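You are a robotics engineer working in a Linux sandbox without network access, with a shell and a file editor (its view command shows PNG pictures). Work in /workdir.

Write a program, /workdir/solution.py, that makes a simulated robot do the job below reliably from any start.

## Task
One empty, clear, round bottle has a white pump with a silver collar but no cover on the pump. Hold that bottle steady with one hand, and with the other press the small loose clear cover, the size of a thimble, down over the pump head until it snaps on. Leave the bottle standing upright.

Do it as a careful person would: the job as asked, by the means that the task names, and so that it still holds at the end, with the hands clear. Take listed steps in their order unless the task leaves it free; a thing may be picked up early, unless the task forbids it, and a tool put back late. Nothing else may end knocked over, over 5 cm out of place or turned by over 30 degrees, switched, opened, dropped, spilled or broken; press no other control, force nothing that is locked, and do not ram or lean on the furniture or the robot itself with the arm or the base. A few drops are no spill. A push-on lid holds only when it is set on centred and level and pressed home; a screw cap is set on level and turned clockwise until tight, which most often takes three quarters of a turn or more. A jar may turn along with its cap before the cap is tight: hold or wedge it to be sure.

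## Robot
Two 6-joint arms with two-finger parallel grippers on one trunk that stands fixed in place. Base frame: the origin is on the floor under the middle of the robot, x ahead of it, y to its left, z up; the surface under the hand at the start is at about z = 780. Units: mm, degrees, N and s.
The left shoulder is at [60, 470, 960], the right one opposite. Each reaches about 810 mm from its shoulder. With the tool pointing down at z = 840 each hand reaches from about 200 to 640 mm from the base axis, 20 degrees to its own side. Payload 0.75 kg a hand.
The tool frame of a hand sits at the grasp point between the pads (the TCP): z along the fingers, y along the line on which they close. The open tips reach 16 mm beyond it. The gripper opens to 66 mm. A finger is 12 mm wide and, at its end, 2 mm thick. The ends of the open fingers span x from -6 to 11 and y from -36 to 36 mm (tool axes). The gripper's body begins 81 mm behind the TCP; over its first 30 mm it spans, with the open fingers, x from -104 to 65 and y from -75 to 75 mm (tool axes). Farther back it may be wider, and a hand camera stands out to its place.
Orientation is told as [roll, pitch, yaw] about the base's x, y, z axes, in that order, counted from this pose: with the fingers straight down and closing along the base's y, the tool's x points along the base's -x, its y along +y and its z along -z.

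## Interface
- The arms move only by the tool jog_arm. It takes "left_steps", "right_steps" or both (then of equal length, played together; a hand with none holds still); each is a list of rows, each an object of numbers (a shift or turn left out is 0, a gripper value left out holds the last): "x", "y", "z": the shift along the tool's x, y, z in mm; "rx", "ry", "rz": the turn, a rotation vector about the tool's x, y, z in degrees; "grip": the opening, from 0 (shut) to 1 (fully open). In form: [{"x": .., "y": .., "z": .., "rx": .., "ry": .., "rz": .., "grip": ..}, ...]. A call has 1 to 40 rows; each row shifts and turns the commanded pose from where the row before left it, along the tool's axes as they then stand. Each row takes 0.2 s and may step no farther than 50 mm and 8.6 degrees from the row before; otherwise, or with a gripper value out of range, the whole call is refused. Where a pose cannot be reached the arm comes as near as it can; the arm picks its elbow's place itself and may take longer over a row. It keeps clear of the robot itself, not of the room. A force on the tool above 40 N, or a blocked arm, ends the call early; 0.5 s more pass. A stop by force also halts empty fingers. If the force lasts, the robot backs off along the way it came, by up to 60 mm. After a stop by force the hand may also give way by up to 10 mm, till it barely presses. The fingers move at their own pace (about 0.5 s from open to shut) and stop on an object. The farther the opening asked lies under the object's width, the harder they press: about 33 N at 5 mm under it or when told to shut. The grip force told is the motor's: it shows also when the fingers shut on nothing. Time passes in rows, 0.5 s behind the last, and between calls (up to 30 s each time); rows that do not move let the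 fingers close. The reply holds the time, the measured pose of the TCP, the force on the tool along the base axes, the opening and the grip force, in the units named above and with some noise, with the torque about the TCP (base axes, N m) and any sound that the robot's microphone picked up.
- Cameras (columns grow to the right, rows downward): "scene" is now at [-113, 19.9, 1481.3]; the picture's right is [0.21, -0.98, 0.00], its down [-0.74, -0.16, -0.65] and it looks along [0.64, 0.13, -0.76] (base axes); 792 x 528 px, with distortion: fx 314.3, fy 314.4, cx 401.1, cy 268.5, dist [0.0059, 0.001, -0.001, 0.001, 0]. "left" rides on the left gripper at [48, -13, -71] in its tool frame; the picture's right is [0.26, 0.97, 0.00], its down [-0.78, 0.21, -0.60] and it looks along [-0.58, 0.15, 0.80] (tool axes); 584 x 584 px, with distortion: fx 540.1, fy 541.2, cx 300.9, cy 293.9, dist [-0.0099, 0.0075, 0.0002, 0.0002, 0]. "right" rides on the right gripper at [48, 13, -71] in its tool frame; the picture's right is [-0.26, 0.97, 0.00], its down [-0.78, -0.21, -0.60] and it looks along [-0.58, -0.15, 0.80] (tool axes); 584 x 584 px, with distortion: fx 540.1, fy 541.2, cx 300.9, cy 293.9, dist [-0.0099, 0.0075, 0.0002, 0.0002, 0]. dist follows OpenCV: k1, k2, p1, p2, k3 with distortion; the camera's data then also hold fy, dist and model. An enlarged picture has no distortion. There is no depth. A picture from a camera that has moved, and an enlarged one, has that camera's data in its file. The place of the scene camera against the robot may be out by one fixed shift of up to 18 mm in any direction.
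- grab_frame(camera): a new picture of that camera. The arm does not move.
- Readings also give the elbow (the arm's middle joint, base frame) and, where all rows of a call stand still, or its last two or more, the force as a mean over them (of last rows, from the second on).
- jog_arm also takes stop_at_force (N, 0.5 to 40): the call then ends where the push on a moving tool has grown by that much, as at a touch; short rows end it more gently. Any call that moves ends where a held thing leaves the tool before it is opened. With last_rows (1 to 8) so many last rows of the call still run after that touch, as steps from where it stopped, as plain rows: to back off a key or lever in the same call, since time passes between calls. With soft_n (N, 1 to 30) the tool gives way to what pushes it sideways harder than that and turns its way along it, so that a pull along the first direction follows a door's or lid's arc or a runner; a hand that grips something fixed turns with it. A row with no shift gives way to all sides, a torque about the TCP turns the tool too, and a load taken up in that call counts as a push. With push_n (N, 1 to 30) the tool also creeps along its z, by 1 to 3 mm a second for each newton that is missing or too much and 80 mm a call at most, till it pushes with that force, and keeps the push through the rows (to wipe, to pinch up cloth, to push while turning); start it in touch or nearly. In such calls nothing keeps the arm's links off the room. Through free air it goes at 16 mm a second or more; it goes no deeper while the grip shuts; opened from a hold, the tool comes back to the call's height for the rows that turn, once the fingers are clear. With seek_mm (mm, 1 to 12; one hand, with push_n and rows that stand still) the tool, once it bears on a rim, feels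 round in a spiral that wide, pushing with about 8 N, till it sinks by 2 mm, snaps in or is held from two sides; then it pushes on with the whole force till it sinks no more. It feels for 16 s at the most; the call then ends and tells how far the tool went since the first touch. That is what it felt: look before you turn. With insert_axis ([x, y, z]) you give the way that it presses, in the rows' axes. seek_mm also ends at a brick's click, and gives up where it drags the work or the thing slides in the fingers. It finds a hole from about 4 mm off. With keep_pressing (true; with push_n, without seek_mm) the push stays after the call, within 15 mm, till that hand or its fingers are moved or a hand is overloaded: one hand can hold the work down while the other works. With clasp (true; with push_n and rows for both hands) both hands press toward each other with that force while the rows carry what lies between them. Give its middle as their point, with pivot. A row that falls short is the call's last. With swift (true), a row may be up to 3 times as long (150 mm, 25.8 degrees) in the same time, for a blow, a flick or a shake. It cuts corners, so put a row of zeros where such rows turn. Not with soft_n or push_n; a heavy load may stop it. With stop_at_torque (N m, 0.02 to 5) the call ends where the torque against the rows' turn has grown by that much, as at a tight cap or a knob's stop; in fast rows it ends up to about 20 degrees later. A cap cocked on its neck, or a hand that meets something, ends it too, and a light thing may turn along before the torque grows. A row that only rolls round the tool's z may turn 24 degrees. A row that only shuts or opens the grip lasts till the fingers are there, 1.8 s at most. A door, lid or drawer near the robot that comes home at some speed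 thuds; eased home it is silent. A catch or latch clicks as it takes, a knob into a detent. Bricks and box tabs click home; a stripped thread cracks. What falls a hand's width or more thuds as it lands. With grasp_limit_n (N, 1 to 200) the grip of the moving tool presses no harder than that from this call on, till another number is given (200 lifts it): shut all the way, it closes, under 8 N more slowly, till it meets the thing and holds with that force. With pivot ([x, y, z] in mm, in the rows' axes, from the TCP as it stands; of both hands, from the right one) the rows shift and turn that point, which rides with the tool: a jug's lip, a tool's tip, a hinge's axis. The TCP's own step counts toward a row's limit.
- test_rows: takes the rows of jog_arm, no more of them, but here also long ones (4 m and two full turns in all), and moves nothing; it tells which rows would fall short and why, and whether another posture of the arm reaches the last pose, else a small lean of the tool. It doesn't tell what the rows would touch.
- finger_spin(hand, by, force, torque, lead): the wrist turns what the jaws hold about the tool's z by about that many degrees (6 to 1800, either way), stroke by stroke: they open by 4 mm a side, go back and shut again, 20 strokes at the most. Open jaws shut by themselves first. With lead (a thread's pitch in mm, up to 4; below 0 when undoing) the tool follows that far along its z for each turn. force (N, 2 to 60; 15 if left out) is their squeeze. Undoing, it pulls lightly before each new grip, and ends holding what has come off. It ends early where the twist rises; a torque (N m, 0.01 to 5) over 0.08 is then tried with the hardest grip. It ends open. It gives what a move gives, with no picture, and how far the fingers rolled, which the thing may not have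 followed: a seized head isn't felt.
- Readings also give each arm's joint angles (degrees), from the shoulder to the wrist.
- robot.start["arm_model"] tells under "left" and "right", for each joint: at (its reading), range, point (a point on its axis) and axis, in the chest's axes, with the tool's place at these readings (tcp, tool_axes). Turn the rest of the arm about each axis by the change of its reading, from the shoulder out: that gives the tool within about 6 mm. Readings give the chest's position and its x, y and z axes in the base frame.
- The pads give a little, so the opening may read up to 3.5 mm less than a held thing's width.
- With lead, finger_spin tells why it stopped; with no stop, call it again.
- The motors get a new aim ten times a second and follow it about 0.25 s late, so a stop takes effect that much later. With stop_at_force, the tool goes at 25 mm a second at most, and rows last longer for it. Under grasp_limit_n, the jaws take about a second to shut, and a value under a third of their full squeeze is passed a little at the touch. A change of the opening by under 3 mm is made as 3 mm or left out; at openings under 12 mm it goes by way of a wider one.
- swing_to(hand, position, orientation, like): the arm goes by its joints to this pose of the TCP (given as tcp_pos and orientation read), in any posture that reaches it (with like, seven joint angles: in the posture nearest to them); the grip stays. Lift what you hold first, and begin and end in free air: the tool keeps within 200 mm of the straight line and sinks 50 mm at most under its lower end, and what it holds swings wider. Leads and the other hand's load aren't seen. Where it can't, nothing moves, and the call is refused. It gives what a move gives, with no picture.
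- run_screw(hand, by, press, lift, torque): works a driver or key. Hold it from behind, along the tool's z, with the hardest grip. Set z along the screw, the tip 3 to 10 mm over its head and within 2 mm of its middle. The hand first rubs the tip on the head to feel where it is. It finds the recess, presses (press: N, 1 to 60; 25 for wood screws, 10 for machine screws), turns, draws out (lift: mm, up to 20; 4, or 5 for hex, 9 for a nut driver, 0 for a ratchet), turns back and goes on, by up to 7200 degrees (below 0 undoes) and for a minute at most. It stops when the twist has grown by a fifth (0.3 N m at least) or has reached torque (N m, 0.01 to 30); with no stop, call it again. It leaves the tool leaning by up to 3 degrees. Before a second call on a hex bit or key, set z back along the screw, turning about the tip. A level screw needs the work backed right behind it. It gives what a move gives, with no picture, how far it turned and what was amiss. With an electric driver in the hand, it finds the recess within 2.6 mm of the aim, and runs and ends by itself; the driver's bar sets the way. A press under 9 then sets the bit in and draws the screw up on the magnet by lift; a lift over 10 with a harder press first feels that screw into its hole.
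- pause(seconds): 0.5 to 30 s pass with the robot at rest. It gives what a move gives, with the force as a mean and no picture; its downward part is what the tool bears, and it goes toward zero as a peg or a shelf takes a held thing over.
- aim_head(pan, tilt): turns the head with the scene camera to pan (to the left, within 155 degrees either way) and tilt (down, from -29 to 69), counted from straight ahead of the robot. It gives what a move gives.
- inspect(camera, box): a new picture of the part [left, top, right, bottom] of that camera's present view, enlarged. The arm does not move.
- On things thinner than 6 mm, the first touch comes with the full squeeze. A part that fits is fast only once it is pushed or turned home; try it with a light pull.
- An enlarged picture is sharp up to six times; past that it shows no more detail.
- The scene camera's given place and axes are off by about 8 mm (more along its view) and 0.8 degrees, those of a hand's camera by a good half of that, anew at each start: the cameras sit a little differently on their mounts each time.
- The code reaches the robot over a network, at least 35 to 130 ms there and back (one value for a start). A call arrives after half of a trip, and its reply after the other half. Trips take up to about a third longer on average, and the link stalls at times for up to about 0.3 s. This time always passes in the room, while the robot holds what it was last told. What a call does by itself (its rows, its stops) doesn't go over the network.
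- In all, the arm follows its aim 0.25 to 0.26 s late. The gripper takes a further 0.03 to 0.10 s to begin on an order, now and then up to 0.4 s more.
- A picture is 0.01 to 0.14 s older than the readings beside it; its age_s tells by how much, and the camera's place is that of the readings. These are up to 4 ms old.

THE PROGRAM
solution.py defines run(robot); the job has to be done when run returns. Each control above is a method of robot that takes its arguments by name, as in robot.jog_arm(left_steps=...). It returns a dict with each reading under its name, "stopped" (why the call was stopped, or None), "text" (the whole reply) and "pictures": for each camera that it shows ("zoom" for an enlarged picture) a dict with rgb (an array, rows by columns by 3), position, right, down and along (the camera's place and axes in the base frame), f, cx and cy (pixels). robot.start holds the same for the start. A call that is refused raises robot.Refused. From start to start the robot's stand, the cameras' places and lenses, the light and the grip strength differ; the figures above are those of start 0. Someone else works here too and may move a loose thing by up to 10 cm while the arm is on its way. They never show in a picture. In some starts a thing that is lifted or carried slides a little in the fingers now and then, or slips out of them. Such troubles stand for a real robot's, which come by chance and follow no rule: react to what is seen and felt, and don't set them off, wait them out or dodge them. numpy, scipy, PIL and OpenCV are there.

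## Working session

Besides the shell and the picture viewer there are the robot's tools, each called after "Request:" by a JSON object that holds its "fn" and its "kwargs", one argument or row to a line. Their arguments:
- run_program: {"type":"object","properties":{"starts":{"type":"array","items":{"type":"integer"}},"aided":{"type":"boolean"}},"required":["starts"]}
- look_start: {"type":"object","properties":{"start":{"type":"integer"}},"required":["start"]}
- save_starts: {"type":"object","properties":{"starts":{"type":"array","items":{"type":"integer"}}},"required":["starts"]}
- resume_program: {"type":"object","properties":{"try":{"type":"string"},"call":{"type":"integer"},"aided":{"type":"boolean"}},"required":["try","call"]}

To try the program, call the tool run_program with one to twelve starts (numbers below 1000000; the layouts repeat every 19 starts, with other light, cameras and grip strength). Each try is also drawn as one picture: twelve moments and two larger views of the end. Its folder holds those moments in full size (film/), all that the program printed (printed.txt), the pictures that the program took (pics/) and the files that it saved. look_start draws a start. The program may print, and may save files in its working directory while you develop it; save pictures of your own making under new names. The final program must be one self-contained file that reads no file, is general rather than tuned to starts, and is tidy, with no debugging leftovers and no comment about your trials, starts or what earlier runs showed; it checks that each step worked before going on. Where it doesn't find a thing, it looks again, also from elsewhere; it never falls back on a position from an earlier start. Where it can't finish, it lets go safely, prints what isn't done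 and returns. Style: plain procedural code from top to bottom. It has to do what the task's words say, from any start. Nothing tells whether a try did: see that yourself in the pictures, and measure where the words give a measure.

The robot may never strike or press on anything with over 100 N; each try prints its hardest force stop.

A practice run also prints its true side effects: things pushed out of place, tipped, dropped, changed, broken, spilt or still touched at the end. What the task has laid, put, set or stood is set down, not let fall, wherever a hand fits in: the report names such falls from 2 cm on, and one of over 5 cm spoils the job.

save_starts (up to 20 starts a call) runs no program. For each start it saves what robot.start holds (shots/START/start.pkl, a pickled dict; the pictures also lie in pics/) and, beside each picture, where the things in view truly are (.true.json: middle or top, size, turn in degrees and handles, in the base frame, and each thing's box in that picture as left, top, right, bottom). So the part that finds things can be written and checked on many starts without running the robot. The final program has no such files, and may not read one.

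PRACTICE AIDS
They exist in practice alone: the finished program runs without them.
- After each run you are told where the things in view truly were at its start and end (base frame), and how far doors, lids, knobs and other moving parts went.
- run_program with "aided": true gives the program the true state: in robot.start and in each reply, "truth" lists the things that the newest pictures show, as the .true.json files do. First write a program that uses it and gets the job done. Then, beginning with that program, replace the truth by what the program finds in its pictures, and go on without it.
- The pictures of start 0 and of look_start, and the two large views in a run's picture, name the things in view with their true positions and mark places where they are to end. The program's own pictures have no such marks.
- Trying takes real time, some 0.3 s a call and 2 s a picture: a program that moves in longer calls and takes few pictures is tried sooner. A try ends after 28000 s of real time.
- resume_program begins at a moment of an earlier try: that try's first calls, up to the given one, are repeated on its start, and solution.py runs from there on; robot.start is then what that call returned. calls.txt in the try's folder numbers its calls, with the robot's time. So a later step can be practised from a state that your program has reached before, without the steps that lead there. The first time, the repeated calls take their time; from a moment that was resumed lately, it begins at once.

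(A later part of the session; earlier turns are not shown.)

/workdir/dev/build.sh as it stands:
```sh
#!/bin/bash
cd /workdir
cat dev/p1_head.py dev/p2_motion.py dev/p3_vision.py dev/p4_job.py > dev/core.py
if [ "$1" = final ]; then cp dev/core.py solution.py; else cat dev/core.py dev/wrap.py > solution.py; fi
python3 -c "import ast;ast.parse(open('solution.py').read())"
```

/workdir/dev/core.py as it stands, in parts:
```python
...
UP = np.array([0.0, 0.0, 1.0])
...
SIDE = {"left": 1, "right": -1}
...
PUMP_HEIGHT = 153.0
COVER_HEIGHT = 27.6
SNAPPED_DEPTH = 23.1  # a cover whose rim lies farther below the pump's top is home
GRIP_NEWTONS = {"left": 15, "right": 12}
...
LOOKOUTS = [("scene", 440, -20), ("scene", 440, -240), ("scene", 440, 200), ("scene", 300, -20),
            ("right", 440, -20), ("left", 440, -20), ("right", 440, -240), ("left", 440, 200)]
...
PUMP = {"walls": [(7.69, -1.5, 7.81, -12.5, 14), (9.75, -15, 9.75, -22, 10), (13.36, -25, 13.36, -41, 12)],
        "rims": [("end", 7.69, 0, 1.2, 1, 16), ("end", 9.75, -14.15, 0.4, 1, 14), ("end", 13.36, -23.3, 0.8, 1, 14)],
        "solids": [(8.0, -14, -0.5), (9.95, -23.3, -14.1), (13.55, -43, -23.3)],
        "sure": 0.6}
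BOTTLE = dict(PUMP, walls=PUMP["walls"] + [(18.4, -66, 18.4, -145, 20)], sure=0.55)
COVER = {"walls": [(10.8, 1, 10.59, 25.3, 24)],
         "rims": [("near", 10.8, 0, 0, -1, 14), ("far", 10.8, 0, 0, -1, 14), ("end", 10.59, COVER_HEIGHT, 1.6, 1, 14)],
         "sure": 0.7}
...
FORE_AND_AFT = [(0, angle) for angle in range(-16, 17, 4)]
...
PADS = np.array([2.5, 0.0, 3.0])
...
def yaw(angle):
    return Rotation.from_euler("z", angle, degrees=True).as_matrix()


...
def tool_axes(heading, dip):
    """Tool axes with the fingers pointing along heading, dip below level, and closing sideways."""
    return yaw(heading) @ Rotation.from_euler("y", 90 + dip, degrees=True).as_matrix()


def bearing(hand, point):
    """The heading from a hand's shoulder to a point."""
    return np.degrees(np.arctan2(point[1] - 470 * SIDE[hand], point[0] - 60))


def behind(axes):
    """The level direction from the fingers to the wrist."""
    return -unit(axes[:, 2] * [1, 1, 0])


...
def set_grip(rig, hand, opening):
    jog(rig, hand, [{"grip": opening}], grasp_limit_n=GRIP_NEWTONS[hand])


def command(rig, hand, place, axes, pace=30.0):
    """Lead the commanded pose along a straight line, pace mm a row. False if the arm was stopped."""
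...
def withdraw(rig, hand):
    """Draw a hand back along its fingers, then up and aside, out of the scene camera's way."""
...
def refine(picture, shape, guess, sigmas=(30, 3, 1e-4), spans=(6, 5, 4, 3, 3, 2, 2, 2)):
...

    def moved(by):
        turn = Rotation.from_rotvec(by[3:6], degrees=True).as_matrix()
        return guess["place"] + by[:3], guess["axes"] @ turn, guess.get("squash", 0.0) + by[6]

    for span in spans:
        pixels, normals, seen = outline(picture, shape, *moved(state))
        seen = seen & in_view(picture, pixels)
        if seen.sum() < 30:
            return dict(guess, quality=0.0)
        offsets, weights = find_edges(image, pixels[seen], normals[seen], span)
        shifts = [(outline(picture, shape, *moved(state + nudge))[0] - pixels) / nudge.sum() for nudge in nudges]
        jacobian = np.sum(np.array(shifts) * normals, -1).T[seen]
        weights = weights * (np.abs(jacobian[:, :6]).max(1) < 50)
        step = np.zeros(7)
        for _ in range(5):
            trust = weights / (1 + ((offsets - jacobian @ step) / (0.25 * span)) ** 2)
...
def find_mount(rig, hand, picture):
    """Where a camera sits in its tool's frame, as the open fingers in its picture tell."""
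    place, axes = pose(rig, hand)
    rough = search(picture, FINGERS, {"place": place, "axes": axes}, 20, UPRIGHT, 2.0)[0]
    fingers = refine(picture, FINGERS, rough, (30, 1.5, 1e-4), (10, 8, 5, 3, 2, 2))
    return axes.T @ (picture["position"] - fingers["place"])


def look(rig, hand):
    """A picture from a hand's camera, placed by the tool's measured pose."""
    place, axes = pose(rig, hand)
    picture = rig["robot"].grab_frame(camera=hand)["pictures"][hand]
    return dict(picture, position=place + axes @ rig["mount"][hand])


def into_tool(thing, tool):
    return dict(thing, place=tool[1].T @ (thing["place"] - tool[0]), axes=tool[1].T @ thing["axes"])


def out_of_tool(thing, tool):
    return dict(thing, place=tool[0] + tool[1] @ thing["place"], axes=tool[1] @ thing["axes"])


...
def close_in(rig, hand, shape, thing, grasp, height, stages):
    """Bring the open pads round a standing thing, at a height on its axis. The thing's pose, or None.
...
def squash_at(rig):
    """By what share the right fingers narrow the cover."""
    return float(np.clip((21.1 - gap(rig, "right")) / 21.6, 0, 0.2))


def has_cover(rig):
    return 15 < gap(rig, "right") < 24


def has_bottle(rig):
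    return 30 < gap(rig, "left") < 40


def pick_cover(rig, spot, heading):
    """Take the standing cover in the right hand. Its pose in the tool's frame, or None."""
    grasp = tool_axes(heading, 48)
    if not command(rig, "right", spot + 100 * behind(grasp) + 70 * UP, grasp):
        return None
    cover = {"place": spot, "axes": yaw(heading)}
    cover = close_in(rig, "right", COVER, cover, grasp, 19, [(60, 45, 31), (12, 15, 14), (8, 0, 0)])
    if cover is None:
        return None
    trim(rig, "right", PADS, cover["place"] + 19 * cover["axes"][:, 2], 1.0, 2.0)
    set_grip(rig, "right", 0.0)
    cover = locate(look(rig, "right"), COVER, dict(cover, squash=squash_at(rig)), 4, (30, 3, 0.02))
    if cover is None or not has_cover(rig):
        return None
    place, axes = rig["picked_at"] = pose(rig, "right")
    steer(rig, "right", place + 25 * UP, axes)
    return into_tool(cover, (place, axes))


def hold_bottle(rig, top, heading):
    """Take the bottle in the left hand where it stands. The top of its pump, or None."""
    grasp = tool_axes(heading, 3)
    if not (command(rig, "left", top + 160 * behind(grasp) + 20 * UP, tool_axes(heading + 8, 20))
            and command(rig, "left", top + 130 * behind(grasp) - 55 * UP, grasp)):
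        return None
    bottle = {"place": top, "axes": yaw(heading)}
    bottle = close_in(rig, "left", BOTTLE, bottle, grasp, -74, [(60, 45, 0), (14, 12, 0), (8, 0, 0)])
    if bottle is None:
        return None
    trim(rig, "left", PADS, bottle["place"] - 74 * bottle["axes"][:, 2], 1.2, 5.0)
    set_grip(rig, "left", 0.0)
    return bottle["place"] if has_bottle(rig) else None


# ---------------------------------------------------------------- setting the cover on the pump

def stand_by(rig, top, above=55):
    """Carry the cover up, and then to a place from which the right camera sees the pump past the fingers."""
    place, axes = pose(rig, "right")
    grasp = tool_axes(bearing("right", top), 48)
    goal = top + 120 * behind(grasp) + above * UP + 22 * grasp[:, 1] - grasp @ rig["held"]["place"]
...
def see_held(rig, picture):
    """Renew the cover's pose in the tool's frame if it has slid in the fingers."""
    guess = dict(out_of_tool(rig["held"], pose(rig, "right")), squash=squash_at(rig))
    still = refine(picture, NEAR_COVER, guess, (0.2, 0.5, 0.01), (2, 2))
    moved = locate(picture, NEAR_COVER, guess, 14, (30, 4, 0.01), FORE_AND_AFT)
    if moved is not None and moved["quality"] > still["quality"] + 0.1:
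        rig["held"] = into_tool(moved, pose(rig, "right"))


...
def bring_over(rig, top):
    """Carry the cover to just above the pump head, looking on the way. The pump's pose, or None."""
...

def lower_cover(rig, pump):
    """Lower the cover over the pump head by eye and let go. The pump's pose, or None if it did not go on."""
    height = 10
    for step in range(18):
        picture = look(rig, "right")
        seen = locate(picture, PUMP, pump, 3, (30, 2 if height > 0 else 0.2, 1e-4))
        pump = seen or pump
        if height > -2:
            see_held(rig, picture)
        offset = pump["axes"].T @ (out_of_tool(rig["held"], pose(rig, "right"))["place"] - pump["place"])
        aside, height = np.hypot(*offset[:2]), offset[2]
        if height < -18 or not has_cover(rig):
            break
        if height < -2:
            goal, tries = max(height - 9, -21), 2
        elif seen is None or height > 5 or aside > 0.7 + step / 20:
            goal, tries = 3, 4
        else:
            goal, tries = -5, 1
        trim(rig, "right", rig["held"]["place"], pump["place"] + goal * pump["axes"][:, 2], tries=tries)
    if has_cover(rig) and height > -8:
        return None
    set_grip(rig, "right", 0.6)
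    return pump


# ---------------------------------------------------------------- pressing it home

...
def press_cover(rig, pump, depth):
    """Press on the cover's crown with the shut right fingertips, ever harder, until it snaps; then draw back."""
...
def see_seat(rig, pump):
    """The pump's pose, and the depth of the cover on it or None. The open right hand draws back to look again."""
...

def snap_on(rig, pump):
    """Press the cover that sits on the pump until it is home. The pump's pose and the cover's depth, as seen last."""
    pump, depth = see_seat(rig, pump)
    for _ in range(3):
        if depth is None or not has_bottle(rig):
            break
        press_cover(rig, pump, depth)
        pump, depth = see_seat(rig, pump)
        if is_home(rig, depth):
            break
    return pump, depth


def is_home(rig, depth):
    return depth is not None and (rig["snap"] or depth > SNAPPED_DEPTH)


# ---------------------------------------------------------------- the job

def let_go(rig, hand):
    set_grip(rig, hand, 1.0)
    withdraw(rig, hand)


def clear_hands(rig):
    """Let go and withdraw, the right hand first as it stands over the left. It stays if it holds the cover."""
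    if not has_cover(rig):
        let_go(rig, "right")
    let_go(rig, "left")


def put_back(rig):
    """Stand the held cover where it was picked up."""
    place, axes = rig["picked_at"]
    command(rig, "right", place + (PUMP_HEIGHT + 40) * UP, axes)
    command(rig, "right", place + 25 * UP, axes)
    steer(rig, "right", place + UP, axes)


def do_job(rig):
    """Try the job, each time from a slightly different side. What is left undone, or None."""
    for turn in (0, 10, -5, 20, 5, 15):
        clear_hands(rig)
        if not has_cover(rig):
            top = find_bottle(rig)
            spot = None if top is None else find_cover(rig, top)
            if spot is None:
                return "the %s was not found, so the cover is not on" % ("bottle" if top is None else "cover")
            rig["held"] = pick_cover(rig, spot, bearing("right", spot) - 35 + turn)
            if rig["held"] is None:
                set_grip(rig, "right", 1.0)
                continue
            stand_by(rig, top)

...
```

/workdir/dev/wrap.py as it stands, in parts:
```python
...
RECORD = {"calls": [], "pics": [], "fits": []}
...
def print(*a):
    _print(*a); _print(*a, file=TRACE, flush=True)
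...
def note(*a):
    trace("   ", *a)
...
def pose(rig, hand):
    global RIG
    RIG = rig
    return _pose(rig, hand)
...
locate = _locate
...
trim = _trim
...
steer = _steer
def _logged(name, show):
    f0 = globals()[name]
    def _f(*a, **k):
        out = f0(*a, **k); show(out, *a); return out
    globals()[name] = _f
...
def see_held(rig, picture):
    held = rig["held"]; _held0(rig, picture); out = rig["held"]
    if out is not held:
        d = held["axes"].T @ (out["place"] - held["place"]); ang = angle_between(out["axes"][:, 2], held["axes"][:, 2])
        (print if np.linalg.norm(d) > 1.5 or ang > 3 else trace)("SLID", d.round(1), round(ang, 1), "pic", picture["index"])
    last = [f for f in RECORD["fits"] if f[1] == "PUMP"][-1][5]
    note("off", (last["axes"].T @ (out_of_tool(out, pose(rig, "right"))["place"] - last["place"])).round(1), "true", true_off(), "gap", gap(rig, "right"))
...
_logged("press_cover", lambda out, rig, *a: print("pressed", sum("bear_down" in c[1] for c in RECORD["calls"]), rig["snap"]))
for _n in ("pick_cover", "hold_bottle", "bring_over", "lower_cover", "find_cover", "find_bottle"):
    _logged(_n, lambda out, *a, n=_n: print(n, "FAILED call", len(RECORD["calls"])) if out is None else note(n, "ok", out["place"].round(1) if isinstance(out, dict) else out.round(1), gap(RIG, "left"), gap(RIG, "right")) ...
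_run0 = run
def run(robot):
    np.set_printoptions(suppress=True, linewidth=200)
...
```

Request:
{"fn": "run_program", "kwargs": {
  "starts": [43,46,47,48,49,50],
  "aided": true
}}

```text
start 43: the program ran to its end; ended at 124 s after 81 calls; force stops 0; side effects: none; picture: runs/017_start43/film.png
truly, at the start (base frame, mm): round bottle middle [500.0, -70.0, 843.0], turned -90.0 degrees; treatment pump middle [500.0, -70.0, 853.0], turned -90.0 degrees; clear round bottle pump head middle [500.0, -70.0, 925.0], slid to -0.0 (shut 0.0, open 5.0); overcap middle [340.0, -100.0, 794.0], turned -90.0 degrees; round bottle middle [517.0, 111.0, 799.0], turned 2.0 degrees; round bottle middle [555.0, 111.0, 799.0], turned 2.0 degrees; round bottle middle [593.0, 112.0, 799.0], turned 1.0 degrees; overcap middle [503.0, 435.0, 914.0], turned -78.0 degrees; clear square bottle pump head middle [503.0, 435.0, 916.0], slid to -0.0 (shut 0.0, open 5.0)
truly, at the end (base frame, mm): round bottle middle [501.0, -70.0, 843.0], turned -89.0 degrees; treatment pump middle [501.0, -70.0, 853.0], turned -89.0 degrees; overcap middle [501.0, -70.0, 924.0], turned -57.0 degrees; clear round bottle pump head middle [501.0, -70.0, 925.0], slid to -0.0 (shut 0.0, open 5.0); square bottle middle [503.0, 435.0, 838.0], turned -78.0 degrees; round bottle middle [517.0, 111.0, 799.0], turned 2.0 degrees; round bottle middle [555.0, 111.0, 799.0], turned 2.0 degrees; slim bottle middle [595.0, 410.0, 854.0], turned -90.0 degrees; treatment pump middle [627.0, -447.0, 857.0], turned -90.0 degrees; drip tray middle [575.0, -395.0, 791.0], turned -90.0 degrees; round bottle middle [593.0, 112.0, 799.0], turned 1.0 degrees; slim bottle middle [585.0,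 475.0, 854.0], turned -90.0 degrees; overcap middle [590.0, 545.0, 946.0], turned -90.0 degrees; brown slim bottle pump head middle [590.0, 545.0, 948.0], slid to -0.0 (shut 0.0, open 5.0); medium treatment pump middle [590.0, 545.0, 864.0], turned -90.0 degrees; lotion sample bottle middle [627.0, -447.0, 846.0], turned -90.0 degrees
truly, parts that move: clear round bottle pump head slides from 0 (shut) to 5 (open) mm: -0 at the start, -0 to -0 on the way, -0 at the end; clear square bottle pump head slides from 0 (shut) to 5 (open) mm: -0 at the start, -0 to -0 on the way, -0 at the end; clear lotion sample bottle pump head slides from 0 (shut) to 5 (open) mm: -0 at the start, -0 to -0 on the way, -0 at the end; brown slim bottle pump head slides from 0 (shut) to 5 (open) mm: -0 at the start, -0 to -0 on the way, -0 at the end
  UNSURE pic 18 do_job/lower_cover PUMP 0.0
seat 22.4 [  0.    0.  -21.7]
pressed 3 True
seat 23.5 [  0.    0.  -22.7]
Done: the cover is on and the bottle stands.
END [501. -70. 924.] 0 [501. -70. 853.] 0 calls 81 pics 26

start 46: the program ran to its end; ended at 122 s after 81 calls; force stops 0; side effects: none; picture: runs/017_start46/film.png
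truly, at the start (base frame, mm): round bottle middle [500.0, -70.0, 843.0], turned -90.0 degrees; treatment pump middle [500.0, -70.0, 853.0], turned -90.0 degrees; clear round bottle pump head middle [500.0, -70.0, 925.0], slid to -0.0 (shut 0.0, open 5.0); round bottle middle [517.0, 111.0, 799.0], turned 2.0 degrees; overcap middle [340.0, -100.0, 794.0], turned -90.0 degrees; round bottle middle [555.0, 111.0, 799.0], turned 2.0 degrees; overcap middle [627.0, -447.0, 927.0], turned -90.0 degrees; clear lotion sample bottle pump head middle [627.0, -447.0, 929.0], slid to -0.0 (shut 0.0, open 5.0); treatment pump middle [627.0, -447.0, 857.0], turned -90.0 degrees; round bottle middle [593.0, 112.0, 799.0], turned 1.0 degrees; drip tray middle [575.0, -395.0, 791.0], turned -90.0 degrees; round bottle middle [630.0, 114.0, 799.0], turned -179.0 degrees; lotion sample bottle middle [627.0, -447.0, 846.0], turned -90.0 degrees; overcap middle [503.0, 435.0, 914.0], turned -78.0 degrees; clear square bottle pump head middle [503.0, 435.0, 916.0], slid to -0.0 (shut 0.0, open 5.0); short treatment pump middle [503.0, 435.0, 848.0], turned -78.0 degrees
truly, at the end (base frame, mm): round bottle middle [502.0, -69.0, 843.0], turned -89.0 degrees; treatment pump middle [502.0, -69.0, 853.0], turned -89.0 degrees; overcap middle [502.0, -69.0, 923.0], turned -60.0 degrees; clear round bottle pump head middle [502.0, -69.0, 925.0], slid to -0.0 (shut 0.0, open 5.0); square bottle middle [503.0, 435.0, 838.0], turned -78.0 degrees; round bottle middle [517.0, 111.0, 799.0], turned 2.0 degrees; round bottle middle [555.0, 111.0, 799.0], turned 2.0 degrees; slim bottle middle [595.0, 410.0, 854.0], turned -90.0 degrees; overcap middle [627.0, -447.0, 927.0], turned -90.0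 degrees; clear lotion sample bottle pump head middle [627.0, -447.0, 929.0], slid to -0.0 (shut 0.0, open 5.0); treatment pump middle [627.0, -447.0, 857.0], turned -90.0 degrees; drip tray middle [575.0, -395.0, 791.0], turned -90.0 degrees; round bottle middle [593.0, 112.0, 799.0], turned 1.0 degrees; overcap middle [590.0, 545.0, 946.0], turned -90.0 degrees; brown slim bottle pump head middle [590.0, 545.0, 948.0], slid to -0.0 (shut 0.0, open 5.0); medium treatment pump middle [590.0, 545.0, 864.0], turned -90.0 degrees
truly, parts that move: clear round bottle pump head slides from 0 (shut) to 5 (open) mm: -0 at the start, -0 to -0 on the way, -0 at the end; clear lotion sample bottle pump head slides from 0 (shut) to 5 (open) mm: -0 at the start, -0 to -0 on the way, -0 at the end; clear square bottle pump head slides from 0 (shut) to 5 (open) mm: -0 at the start, -0 to -0 on the way, -0 at the end; brown slim bottle pump head slides from 0 (shut) to 5 (open) mm: -0 at the start, -0 to -0 on the way, -0 at the end
SLID [-0.  -0.2 -2.5] 0.2 pic 19
seat 22.4 [  0.    0.  -21.7]
pressed 3 True
seat 23.5 [  0.    0.  -22.7]
Done: the cover is on and the bottle stands.
END [502. -69. 923.] 0 [502. -69. 853.] 0 calls 81 pics 26

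start 47: the program ran to its end; ended at 123 s after 81 calls; force stops 0; side effects: none; picture: runs/017_start47/film.png
truly, at the start (base frame, mm): round bottle middle [550.0, -70.0, 843.0], turned -90.0 degrees; treatment pump middle [550.0, -70.0, 853.0], turned -90.0 degrees; clear round bottle pump head middle [550.0, -70.0, 925.0], slid to -0.0 (shut 0.0, open 5.0); overcap middle [390.0, -100.0, 794.0], turned -90.0 degrees; round bottle middle [567.0, 111.0, 799.0], turned 2.0 degrees; round bottle middle [605.0, 111.0, 799.0], turned 2.0 degrees; round bottle middle [643.0, 112.0, 799.0], turned 1.0 degrees
truly, at the end (base frame, mm): round bottle middle [550.0, -72.0, 843.0], turned -88.0 degrees; treatment pump middle [550.0, -72.0, 853.0], turned -88.0 degrees; overcap middle [550.0, -72.0, 923.0], turned -54.0 degrees; clear round bottle pump head middle [550.0, -72.0, 925.0], slid to -0.0 (shut 0.0, open 5.0); square bottle middle [553.0, 435.0, 838.0], turned -78.0 degrees; round bottle middle [567.0, 111.0, 799.0], turned 2.0 degrees; round bottle middle [605.0, 111.0, 799.0], turned 2.0 degrees; slim bottle middle [645.0, 410.0, 854.0], turned -90.0 degrees; overcap middle [677.0, -447.0, 927.0], turned -90.0 degrees; clear lotion sample bottle pump head middle [677.0, -447.0, 929.0], slid to -0.0 (shut 0.0, open 5.0); drip tray middle [625.0, -395.0, 791.0], turned -90.0 degrees; treatment pump middle [677.0, -447.0, 857.0], turned -90.0 degrees; round bottle middle [643.0, 112.0, 799.0], turned 1.0 degrees
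truly, parts that move: clear round bottle pump head slides from 0 (shut) to 5 (open) mm: -0 at the start, -0 to -0 on the way, -0 at the end; clear lotion sample bottle pump head slides from 0 (shut) to 5 (open) mm: -0 at the start, -0 to -0 on the way, -0 at the end; clear square bottle pump head slides from 0 (shut) to 5 (open) mm: -0 at the start, -0 to -0 on the way, -0 at the end
seat 22.4 [ -0.1   1.4 -21.7]
pressed 5 True
seat 23.5 [  0.    0.  -23.7]
Done: the cover is on and the bottle stands.
END [550. -72. 923.] 0 [550. -72. 853.] 0 calls 81 pics 26

start 48: the program ran to its end; ended at 117 s after 81 calls; force stops 0; side effects: none; picture: runs/017_start48/film.png
truly, at the start (base frame, mm): round bottle middle [500.0, -20.0, 843.0], turned -90.0 degrees; treatment pump middle [500.0, -20.0, 853.0], turned -90.0 degrees; clear round bottle pump head middle [500.0, -20.0, 925.0], slid to -0.0 (shut 0.0, open 5.0); overcap middle [340.0, -50.0, 794.0], turned -90.0 degrees; round bottle middle [517.0, 161.0, 799.0], turned 2.0 degrees; round bottle middle [555.0, 161.0, 799.0], turned 2.0 degrees; round bottle middle [593.0, 162.0, 799.0], turned 1.0 degrees; round bottle middle [630.0, 164.0, 799.0], turned -179.0 degrees; drip tray middle [575.0, -345.0, 791.0], turned -90.0 degrees; overcap middle [627.0, -397.0, 927.0], turned -90.0 degrees; clear lotion sample bottle pump head middle [627.0, -397.0, 929.0], slid to -0.0 (shut 0.0, open 5.0); treatment pump middle [627.0, -397.0, 857.0], turned -90.0 degrees; overcap middle [503.0, 485.0, 914.0], turned -78.0 degrees; clear square bottle pump head middle [503.0, 485.0, 916.0], slid to -0.0 (shut 0.0, open 5.0); lotion sample bottle middle [627.0, -397.0, 846.0], turned -90.0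 degrees; short treatment pump middle [503.0, 485.0, 848.0], turned -78.0 degrees
truly, at the end (base frame, mm): round bottle middle [502.0, -20.0, 843.0], turned -86.0 degrees; treatment pump middle [502.0, -20.0, 853.0], turned -86.0 degrees; short treatment pump middle [503.0, 485.0, 848.0], turned -78.0 degrees; overcap middle [502.0, -20.0, 923.0], turned -63.0 degrees; clear round bottle pump head middle [502.0, -20.0, 925.0], slid to -0.0 (shut 0.0, open 5.0); round bottle middle [517.0, 161.0, 799.0], turned 2.0 degrees; overcap middle [627.0, -397.0, 927.0], turned -90.0 degrees; clear lotion sample bottle pump head middle [627.0, -397.0, 929.0], slid to -0.0 (shut 0.0, open 5.0); square bottle middle [503.0, 485.0, 838.0], turned -78.0 degrees; round bottle middle [555.0, 161.0, 799.0], turned 2.0 degrees; treatment pump middle [627.0, -397.0, 857.0], turned -90.0 degrees; drip tray middle [575.0, -345.0, 791.0], turned -90.0 degrees; round bottle middle [593.0, 162.0, 799.0], turned 1.0 degrees; lotion sample bottle middle [627.0, -397.0, 846.0], turned -90.0 degrees; slim bottle middle [595.0, 460.0, 854.0], turned -90.0 degrees; round bottle middle [630.0, 164.0, 799.0], turned -179.0 degrees
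truly, parts that move: clear round bottle pump head slides from 0 (shut) to 5 (open) mm: -0 at the start, -0 to -0 on the way, -0 at the end; clear lotion sample bottle pump head slides from 0 (shut) to 5 (open) mm: -0 at the start, -0 to -0 on the way, -0 at the end; clear square bottle pump head slides from 0 (shut) to 5 (open) mm: -0 at the start, -0 to -0 on the way, -0 at the end; brown slim bottle pump head slides from 0 (shut) to 5 (open) mm: -0 at the start, -0 to -0 on the way, -0 at the end
seat 22.3 [  0.6   2.2 -22.7]
pressed 4 True
seat 23.5 [ -0.1   1.4 -22.7]
Done: the cover is on and the bottle stands.
END [502. -20. 923.] 0 [502. -20. 853.] 0 calls 81 pics 26

start 49: the program ran to its end; ended at 140 s after 97 calls; force stops 0; side effects: none; picture: runs/017_start49/film.png
truly, at the start (base frame, mm): round bottle middle [500.0, -70.0, 843.0], turned -90.0 degrees; treatment pump middle [500.0, -70.0, 853.0], turned -90.0 degrees; clear round bottle pump head middle [500.0, -70.0, 925.0], slid to -0.0 (shut 0.0, open 5.0); overcap middle [340.0, -100.0, 794.0], turned -90.0 degrees; round bottle middle [517.0, 111.0, 799.0], turned 2.0 degrees; round bottle middle [555.0, 111.0, 799.0], turned 2.0 degrees; round bottle middle [593.0, 112.0, 799.0], turned 1.0 degrees; round bottle middle [630.0, 114.0, 799.0], turned -179.0 degrees
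truly, at the end (base frame, mm): round bottle middle [500.0, -69.0, 843.0], turned -89.0 degrees; treatment pump middle [500.0, -69.0, 853.0], turned -89.0 degrees; short treatment pump middle [503.0, 435.0, 848.0], turned -78.0 degrees; overcap middle [500.0, -69.0, 923.0], turned -55.0 degrees; clear round bottle pump head middle [500.0, -69.0, 925.0], slid to -0.0 (shut 0.0, open 5.0); square bottle middle [503.0, 435.0, 838.0], turned -78.0 degrees; round bottle middle [517.0, 111.0, 799.0], turned 2.0 degrees; slim bottle middle [595.0, 410.0, 854.0], turned -90.0 degrees; round bottle middle [555.0, 111.0, 799.0], turned 2.0 degrees; treatment pump middle [627.0, -447.0, 857.0], turned -90.0 degrees; drip tray middle [575.0, -395.0, 791.0], turned -90.0 degrees; slim bottle middle [585.0, 475.0, 854.0], turned -90.0 degrees; overcap middle [590.0, 545.0, 946.0], turned -90.0 degrees; brown slim bottle pump head middle [590.0, 545.0, 948.0], slid to -0.0 (shut 0.0, open 5.0); round bottle middle [593.0, 112.0, 799.0], turned 1.0 degrees; lotion sample bottle middle [627.0, -447.0, 846.0], turned -90.0 degrees
truly, parts that move: clear round bottle pump head slides from 0 (shut) to 5 (open) mm: -0 at the start, -0 to -0 on the way, -0 at the end; clear lotion sample bottle pump head slides from 0 (shut) to 5 (open) mm: -0 at the start, -0 to -0 on the way, -0 at the end; brown slim bottle pump head slides from 0 (shut) to 5 (open) mm: -0 at the start, -0 to -0 on the way, -0 at the end
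seat 22.6 [  0.    0.  -21.7]
pressed 4 True
seat 23.6 [  0.    0.  -22.7]
Done: the cover is on and the bottle stands.
END [500. -69. 923.] 0 [500. -69. 853.] 0 calls 97 pics 29

start 50: the program ran to its end; ended at 122 s after 82 calls; force stops 0; side effects: none; picture: runs/017_start50/film.png
truly, at the start (base frame, mm): round bottle middle [550.0, -70.0, 843.0], turned -90.0 degrees; treatment pump middle [550.0, -70.0, 853.0], turned -90.0 degrees; overcap middle [390.0, -100.0, 794.0], turned -90.0 degrees; clear round bottle pump head middle [550.0, -70.0, 925.0], slid to -0.0 (shut 0.0, open 5.0); round bottle middle [567.0, 111.0, 799.0], turned 2.0 degrees; round bottle middle [605.0, 111.0, 799.0], turned 2.0 degrees
truly, at the end (base frame, mm): round bottle middle [551.0, -69.0, 843.0], turned -88.0 degrees; treatment pump middle [551.0, -69.0, 853.0], turned -88.0 degrees; overcap middle [551.0, -69.0, 924.0], turned -54.0 degrees; clear round bottle pump head middle [551.0, -69.0, 925.0], slid to -0.0 (shut 0.0, open 5.0); short treatment pump middle [553.0, 435.0, 848.0], turned -78.0 degrees; square bottle middle [553.0, 435.0, 838.0], turned -78.0 degrees; round bottle middle [567.0, 111.0, 799.0], turned 2.0 degrees; round bottle middle [605.0, 111.0, 799.0], turned 2.0 degrees; slim bottle middle [645.0, 410.0, 854.0], turned -90.0 degrees; slim bottle middle [635.0, 475.0, 854.0], turned -90.0 degrees; drip tray middle [625.0, -395.0, 791.0], turned -90.0 degrees; round bottle middle [643.0, 112.0, 799.0], turned 1.0 degrees; treatment pump middle [677.0, -447.0, 857.0], turned -90.0 degrees
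truly, parts that move: clear round bottle pump head slides from 0 (shut) to 5 (open) mm: -0 at the start, -0 to -0 on the way, -0 at the end; clear lotion sample bottle pump head slides from 0 (shut) to 5 (open) mm: -0 at the start, -0 to -0 on the way, -0 at the end; brown slim bottle pump head slides from 0 (shut) to 5 (open) mm: -0 at the start, -0 to -0 on the way, -0 at the end
seat 22.4 [  0.    0.  -21.7]
pressed 5 True
seat 23.4 [  0.    0.  -22.7]
Done: the cover is on and the bottle stands.
END [551. -69. 924.] 0 [551. -69. 853.] 0 calls 82 pics 26
```

```bash
cd /workdir; python3 - <<'E'
p='/workdir/dev/p3_vision.py'; s=open(p).read()
s=s.replace('if seen.sum() < 30:','if seen.sum() < 22:')
open(p,'w').write(s)
p='/workdir/dev/p4_job.py'; s=open(p).read()
a=s.index('def pick_cover'); b=s.index('# ---------------------------------------------------------------- setting the cover')
s=s[:a]+'''def pick_cover(rig, spot, heading):
    """Take the standing cover in the right hand, and note where it stood and how it is held. False if that failed."""
    grasp = tool_axes(heading, 48)
    if not command(rig, "right", spot + 100 * behind(grasp) + 70 * UP, grasp):
        return False
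    cover = {"place": spot, "axes": yaw(heading)}
    cover = close_in(rig, "right", COVER, cover, grasp, COVER_GRASP, [(60, 45, 31), (12, 15, 14), (8, 0, 0)])
    if cover is None:
        return False
    trim(rig, "right", PADS, cover["place"] + COVER_GRASP * cover["axes"][:, 2], 1.0, 2.0)
    set_grip(rig, "right", 0.0)
    cover = locate(look(rig, "right"), COVER, dict(cover, squash=squash_at(rig)), 4, (30, 3, 0.02))
    if cover is None or not has_cover(rig):
        set_grip(rig, "right", 1.0)
        return False
    place, axes = pose(rig, "right")
    rig["stood"], rig["held"] = (cover["place"], axes), into_tool(cover, (place, axes))
    steer(rig, "right", place + 25 * UP, axes)
    return True


def grip_bottle(rig, top, heading):
    """Take the bottle in the left hand where it stands. The top of its pump as that hand saw it, or None."""
    grasp = tool_axes(heading, 3)
    if not (command(rig, "left", top + 160 * behind(grasp) + 20 * UP, tool_axes(heading + 8, 20))
            and command(rig, "left", top + 130 * behind(grasp) - 55 * UP, grasp)):
        return None
    bottle = {"place": top, "axes": yaw(heading)}
    bottle = close_in(rig, "left", BOTTLE, bottle, grasp, BOTTLE_GRASP, [(60, 45, 0), (14, 12, 0), (8, 0, 0)])
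    if bottle is None:
        return None
    trim(rig, "left", PADS, bottle["place"] + BOTTLE_GRASP * bottle["axes"][:, 2], 1.2, 5.0)
    set_grip(rig, "left", 0.0)
    return bottle["place"] if has_bottle(rig) else None


def hold_bottle(rig):
    """Find the bottle afresh and take hold of it. The top of its pump, or None."""
    for turn in (15, 25, 5):
        top = find_bottle(rig)
        if top is None:
            break
        gripped = grip_bottle(rig, top, bearing("left", top) + turn)
        if gripped is not None:
            return (top + gripped) / 2
        let_go(rig, "left")
    return None


def let_go(rig, hand):
    set_grip(rig, hand, 1.0)
    withdraw(rig, hand)


def put_back(rig):
    """Stand the held cover where it was picked up."""
    rim, axes = rig["stood"]
    place = rim - axes @ rig["held"]["place"]
    command(rig, "right", place + (PUMP_HEIGHT + 55) * UP, axes)
    command(rig, "right", place + 30 * UP, axes)
    steer(rig, "right", place + 12 * UP, axes)
    steer(rig, "right", place, axes)


def clear_hands(rig):
    """Put down what is held and withdraw. An empty right hand goes first, as it may stand over the left."""
    if has_cover(rig):
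        let_go(rig, "left")
        put_back(rig)
    let_go(rig, "right")
    let_go(rig, "left")


'''+s[b:]
s=s.replace('guess, 14, (30, 4, 0.01), FORE_AND_AFT)','guess, 18, (30, 4, 0.01), FORE_AND_AFT)')
a=s.index('def lower_cover'); b=s.index('# ---------------------------------------------------------------- pressing it home')
s=s[:a]+'''def lower_cover(rig, pump):
    """Lower the cover by eye until the pump head is inside it, and let go. The pump's pose, or None if that failed."""
    height, unseen = 10, 0
    for step in range(18):
        picture = look(rig, "right")
        seen = locate(picture, PUMP, pump, 3, (30, 2 if height > 0 else 0.2, 1e-4))
        pump, unseen = (pump, unseen + 1) if seen is None else (seen, 0)
        if height > -2:
            see_held(rig, picture)
        offset = pump["axes"].T @ (out_of_tool(rig["held"], pose(rig, "right"))["place"] - pump["place"])
        aside, height = np.hypot(*offset[:2]), offset[2]
        if height < -10 or unseen > 3 or not has_cover(rig):
            break
        if height < -2:
            goal, tries = -12.5, 2
        elif unseen or height > 5 or aside > 0.7 + step / 20:
            goal, tries = 3, 4
        else:
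            goal, tries = -5, 1
        trim(rig, "right", rig["held"]["place"], pump["place"] + goal * pump["axes"][:, 2], tries=tries)
    if has_cover(rig) and height > -8:
        return None
    set_grip(rig, "right", 0.6)
    return pump


'''+s[b:]
a=s.index('def snap_on'); 
s=s[:a]+'''def is_home(rig, depth):
    return depth is not None and (rig["snap"] or depth > SNAPPED_DEPTH)


def snap_on(rig, pump):
    """Press the cover that sits on the pump until it is home. Its depth as seen last, or None if it is not there."""
    pump, depth = see_seat(rig, pump)
    for _ in range(3):
        if depth is None or not has_bottle(rig):
            break
        press_cover(rig, pump, depth)
        pump, depth = see_seat(rig, pump)
        if is_home(rig, depth):
            break
    return depth


# ---------------------------------------------------------------- the job

def do_job(rig):
    """Do the job, starting over from a slightly different side where a step fails. What is left undone, or None."""
    for turn in (0, 10, -5, 20, 5, 15):
        clear_hands(rig)
        top = find_bottle(rig)
        if top is None:
            return "the bottle was not found, so the cover is not on"
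        spot = find_cover(rig, top)
        if spot is None:
            return "the cover was not found standing on the table, so it is not on"
        if not pick_cover(rig, spot, bearing("right", spot) - 35 + turn):
            continue
        stand_by(rig, top)
        if not has_cover(rig):
            continue

        top = hold_bottle(rig)
        if top is None:
            return "the bottle could not be held, so the cover is not on"
        pump = bring_over(rig, top)
        pump = None if pump is None else lower_cover(rig, pump)
        if pump is None:
            stand_by(rig, top)
            continue

        depth = snap_on(rig, pump)
        if is_home(rig, depth):
            return None
        if depth is not None:
            return "the cover sits on the pump but has not snapped on"
    return "the cover could not be set on the pump"


def run(robot):
    start = robot.start
    rig = {"robot": robot, "now": start, "snap": False, "model": {}, "aim": {}, "mount": {}}
    for hand in SIDE:
        rig["model"][hand] = dict(start["arm_model"][hand], chest=start["chest position"])
        rig["aim"][hand] = pose(rig, hand)
        rig["mount"][hand] = find_mount(rig, hand, start["pictures"][hand])
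    try:
        undone = do_job(rig)
    except robot.Refused as refusal:
        undone = "the cover is not known to be on, as the robot refused a call: %s" % refusal
    clear_hands(rig)
    if undone is None and find_bottle(rig) is None:
        undone = "the cover is on, but the bottle was not seen standing after it was let go"
    print("Not done: " + undone if undone else "Done: the cover is on and the bottle stands.")
'''
open(p,'w').write(s)
p='/workdir/dev/p1_head.py'; s=open(p).read()
s=s.replace('''SNAPPED_DEPTH =''','''COVER_GRASP = 19.0  # above the cover's rim
BOTTLE_GRASP = -74.0  # above the pump's top
SNAPPED_DEPTH =''').replace("-74.0  # above the pump's top","-74.0  # from the pump's top")
open(p,'w').write(s)
p='/workdir/dev/wrap.py'; s=open(p).read()
s=s.replace('''("pick_cover", "hold_bottle", "bring_over",''','''("grip_bottle", "bring_over",''')
s=s.replace('''_run0 = run
''','''_logged("pick_cover", lambda out, rig, *a: note("pick ok", rig["held"]["place"].round(1)) if out else print("pick_cover FAILED call", len(RECORD["calls"])))
_run0 = run
''')
open(p,'w').write(s)
E
cat > dev/fault.py <<'E'

# ---- fault injection into the program's own beliefs (development only)
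_run1 = run
def run(robot):
    global find_cover, find_bottle, LOOKOUTS, COVER_GRASP, pick_cover
    f = round(robot.start["pictures"]["scene"]["f"])
    mode = FAULTS.get(f); print("FAULT", f, mode)
    if mode == "hands": LOOKOUTS = LOOKOUTS[4:]
    if mode == "left": LOOKOUTS = LOOKOUTS[5:]
    if mode and mode[0] == "high":
        COVER_GRASP, p0 = mode[1], pick_cover
        def pick_cover(*a):
            global COVER_GRASP
            out = p0(*a); COVER_GRASP = 19.0; return out
    if mode and mode[0] == "off":
        c0, b0, n = find_cover, find_bottle, {"c": 0, "b": 0}
        def find_cover(*a):
            n["c"] += 1; out = c0(*a)
            return out + mode[1] if n["c"] == 1 else out
        def find_bottle(rig):
            out = b0(rig); n["b"] += has_cover(rig)
            return out + mode[2] if n["b"] == 1 and has_cover(rig) else out
    _run1(robot)
FAULTS = {320: ("high", 26.0), 415: "hands", 322: "left", 416: ("off", (0, 90, 0), (60, -70, 0)), 304: ("off", (80, -40, 0), (-60, -70, 0)),
          362: ("off", (-60, -60, 0), (-70, 60, 0)), 337: ("high", 31.0), 327: ("off", (40, 40, 0), (40, 45, 0))}
E
dev/build.sh; cat dev/fault.py >> solution.py; awk 'length>120{print FILENAME": "FNR": "length}' dev/core.py
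```

```text
(no output)
```

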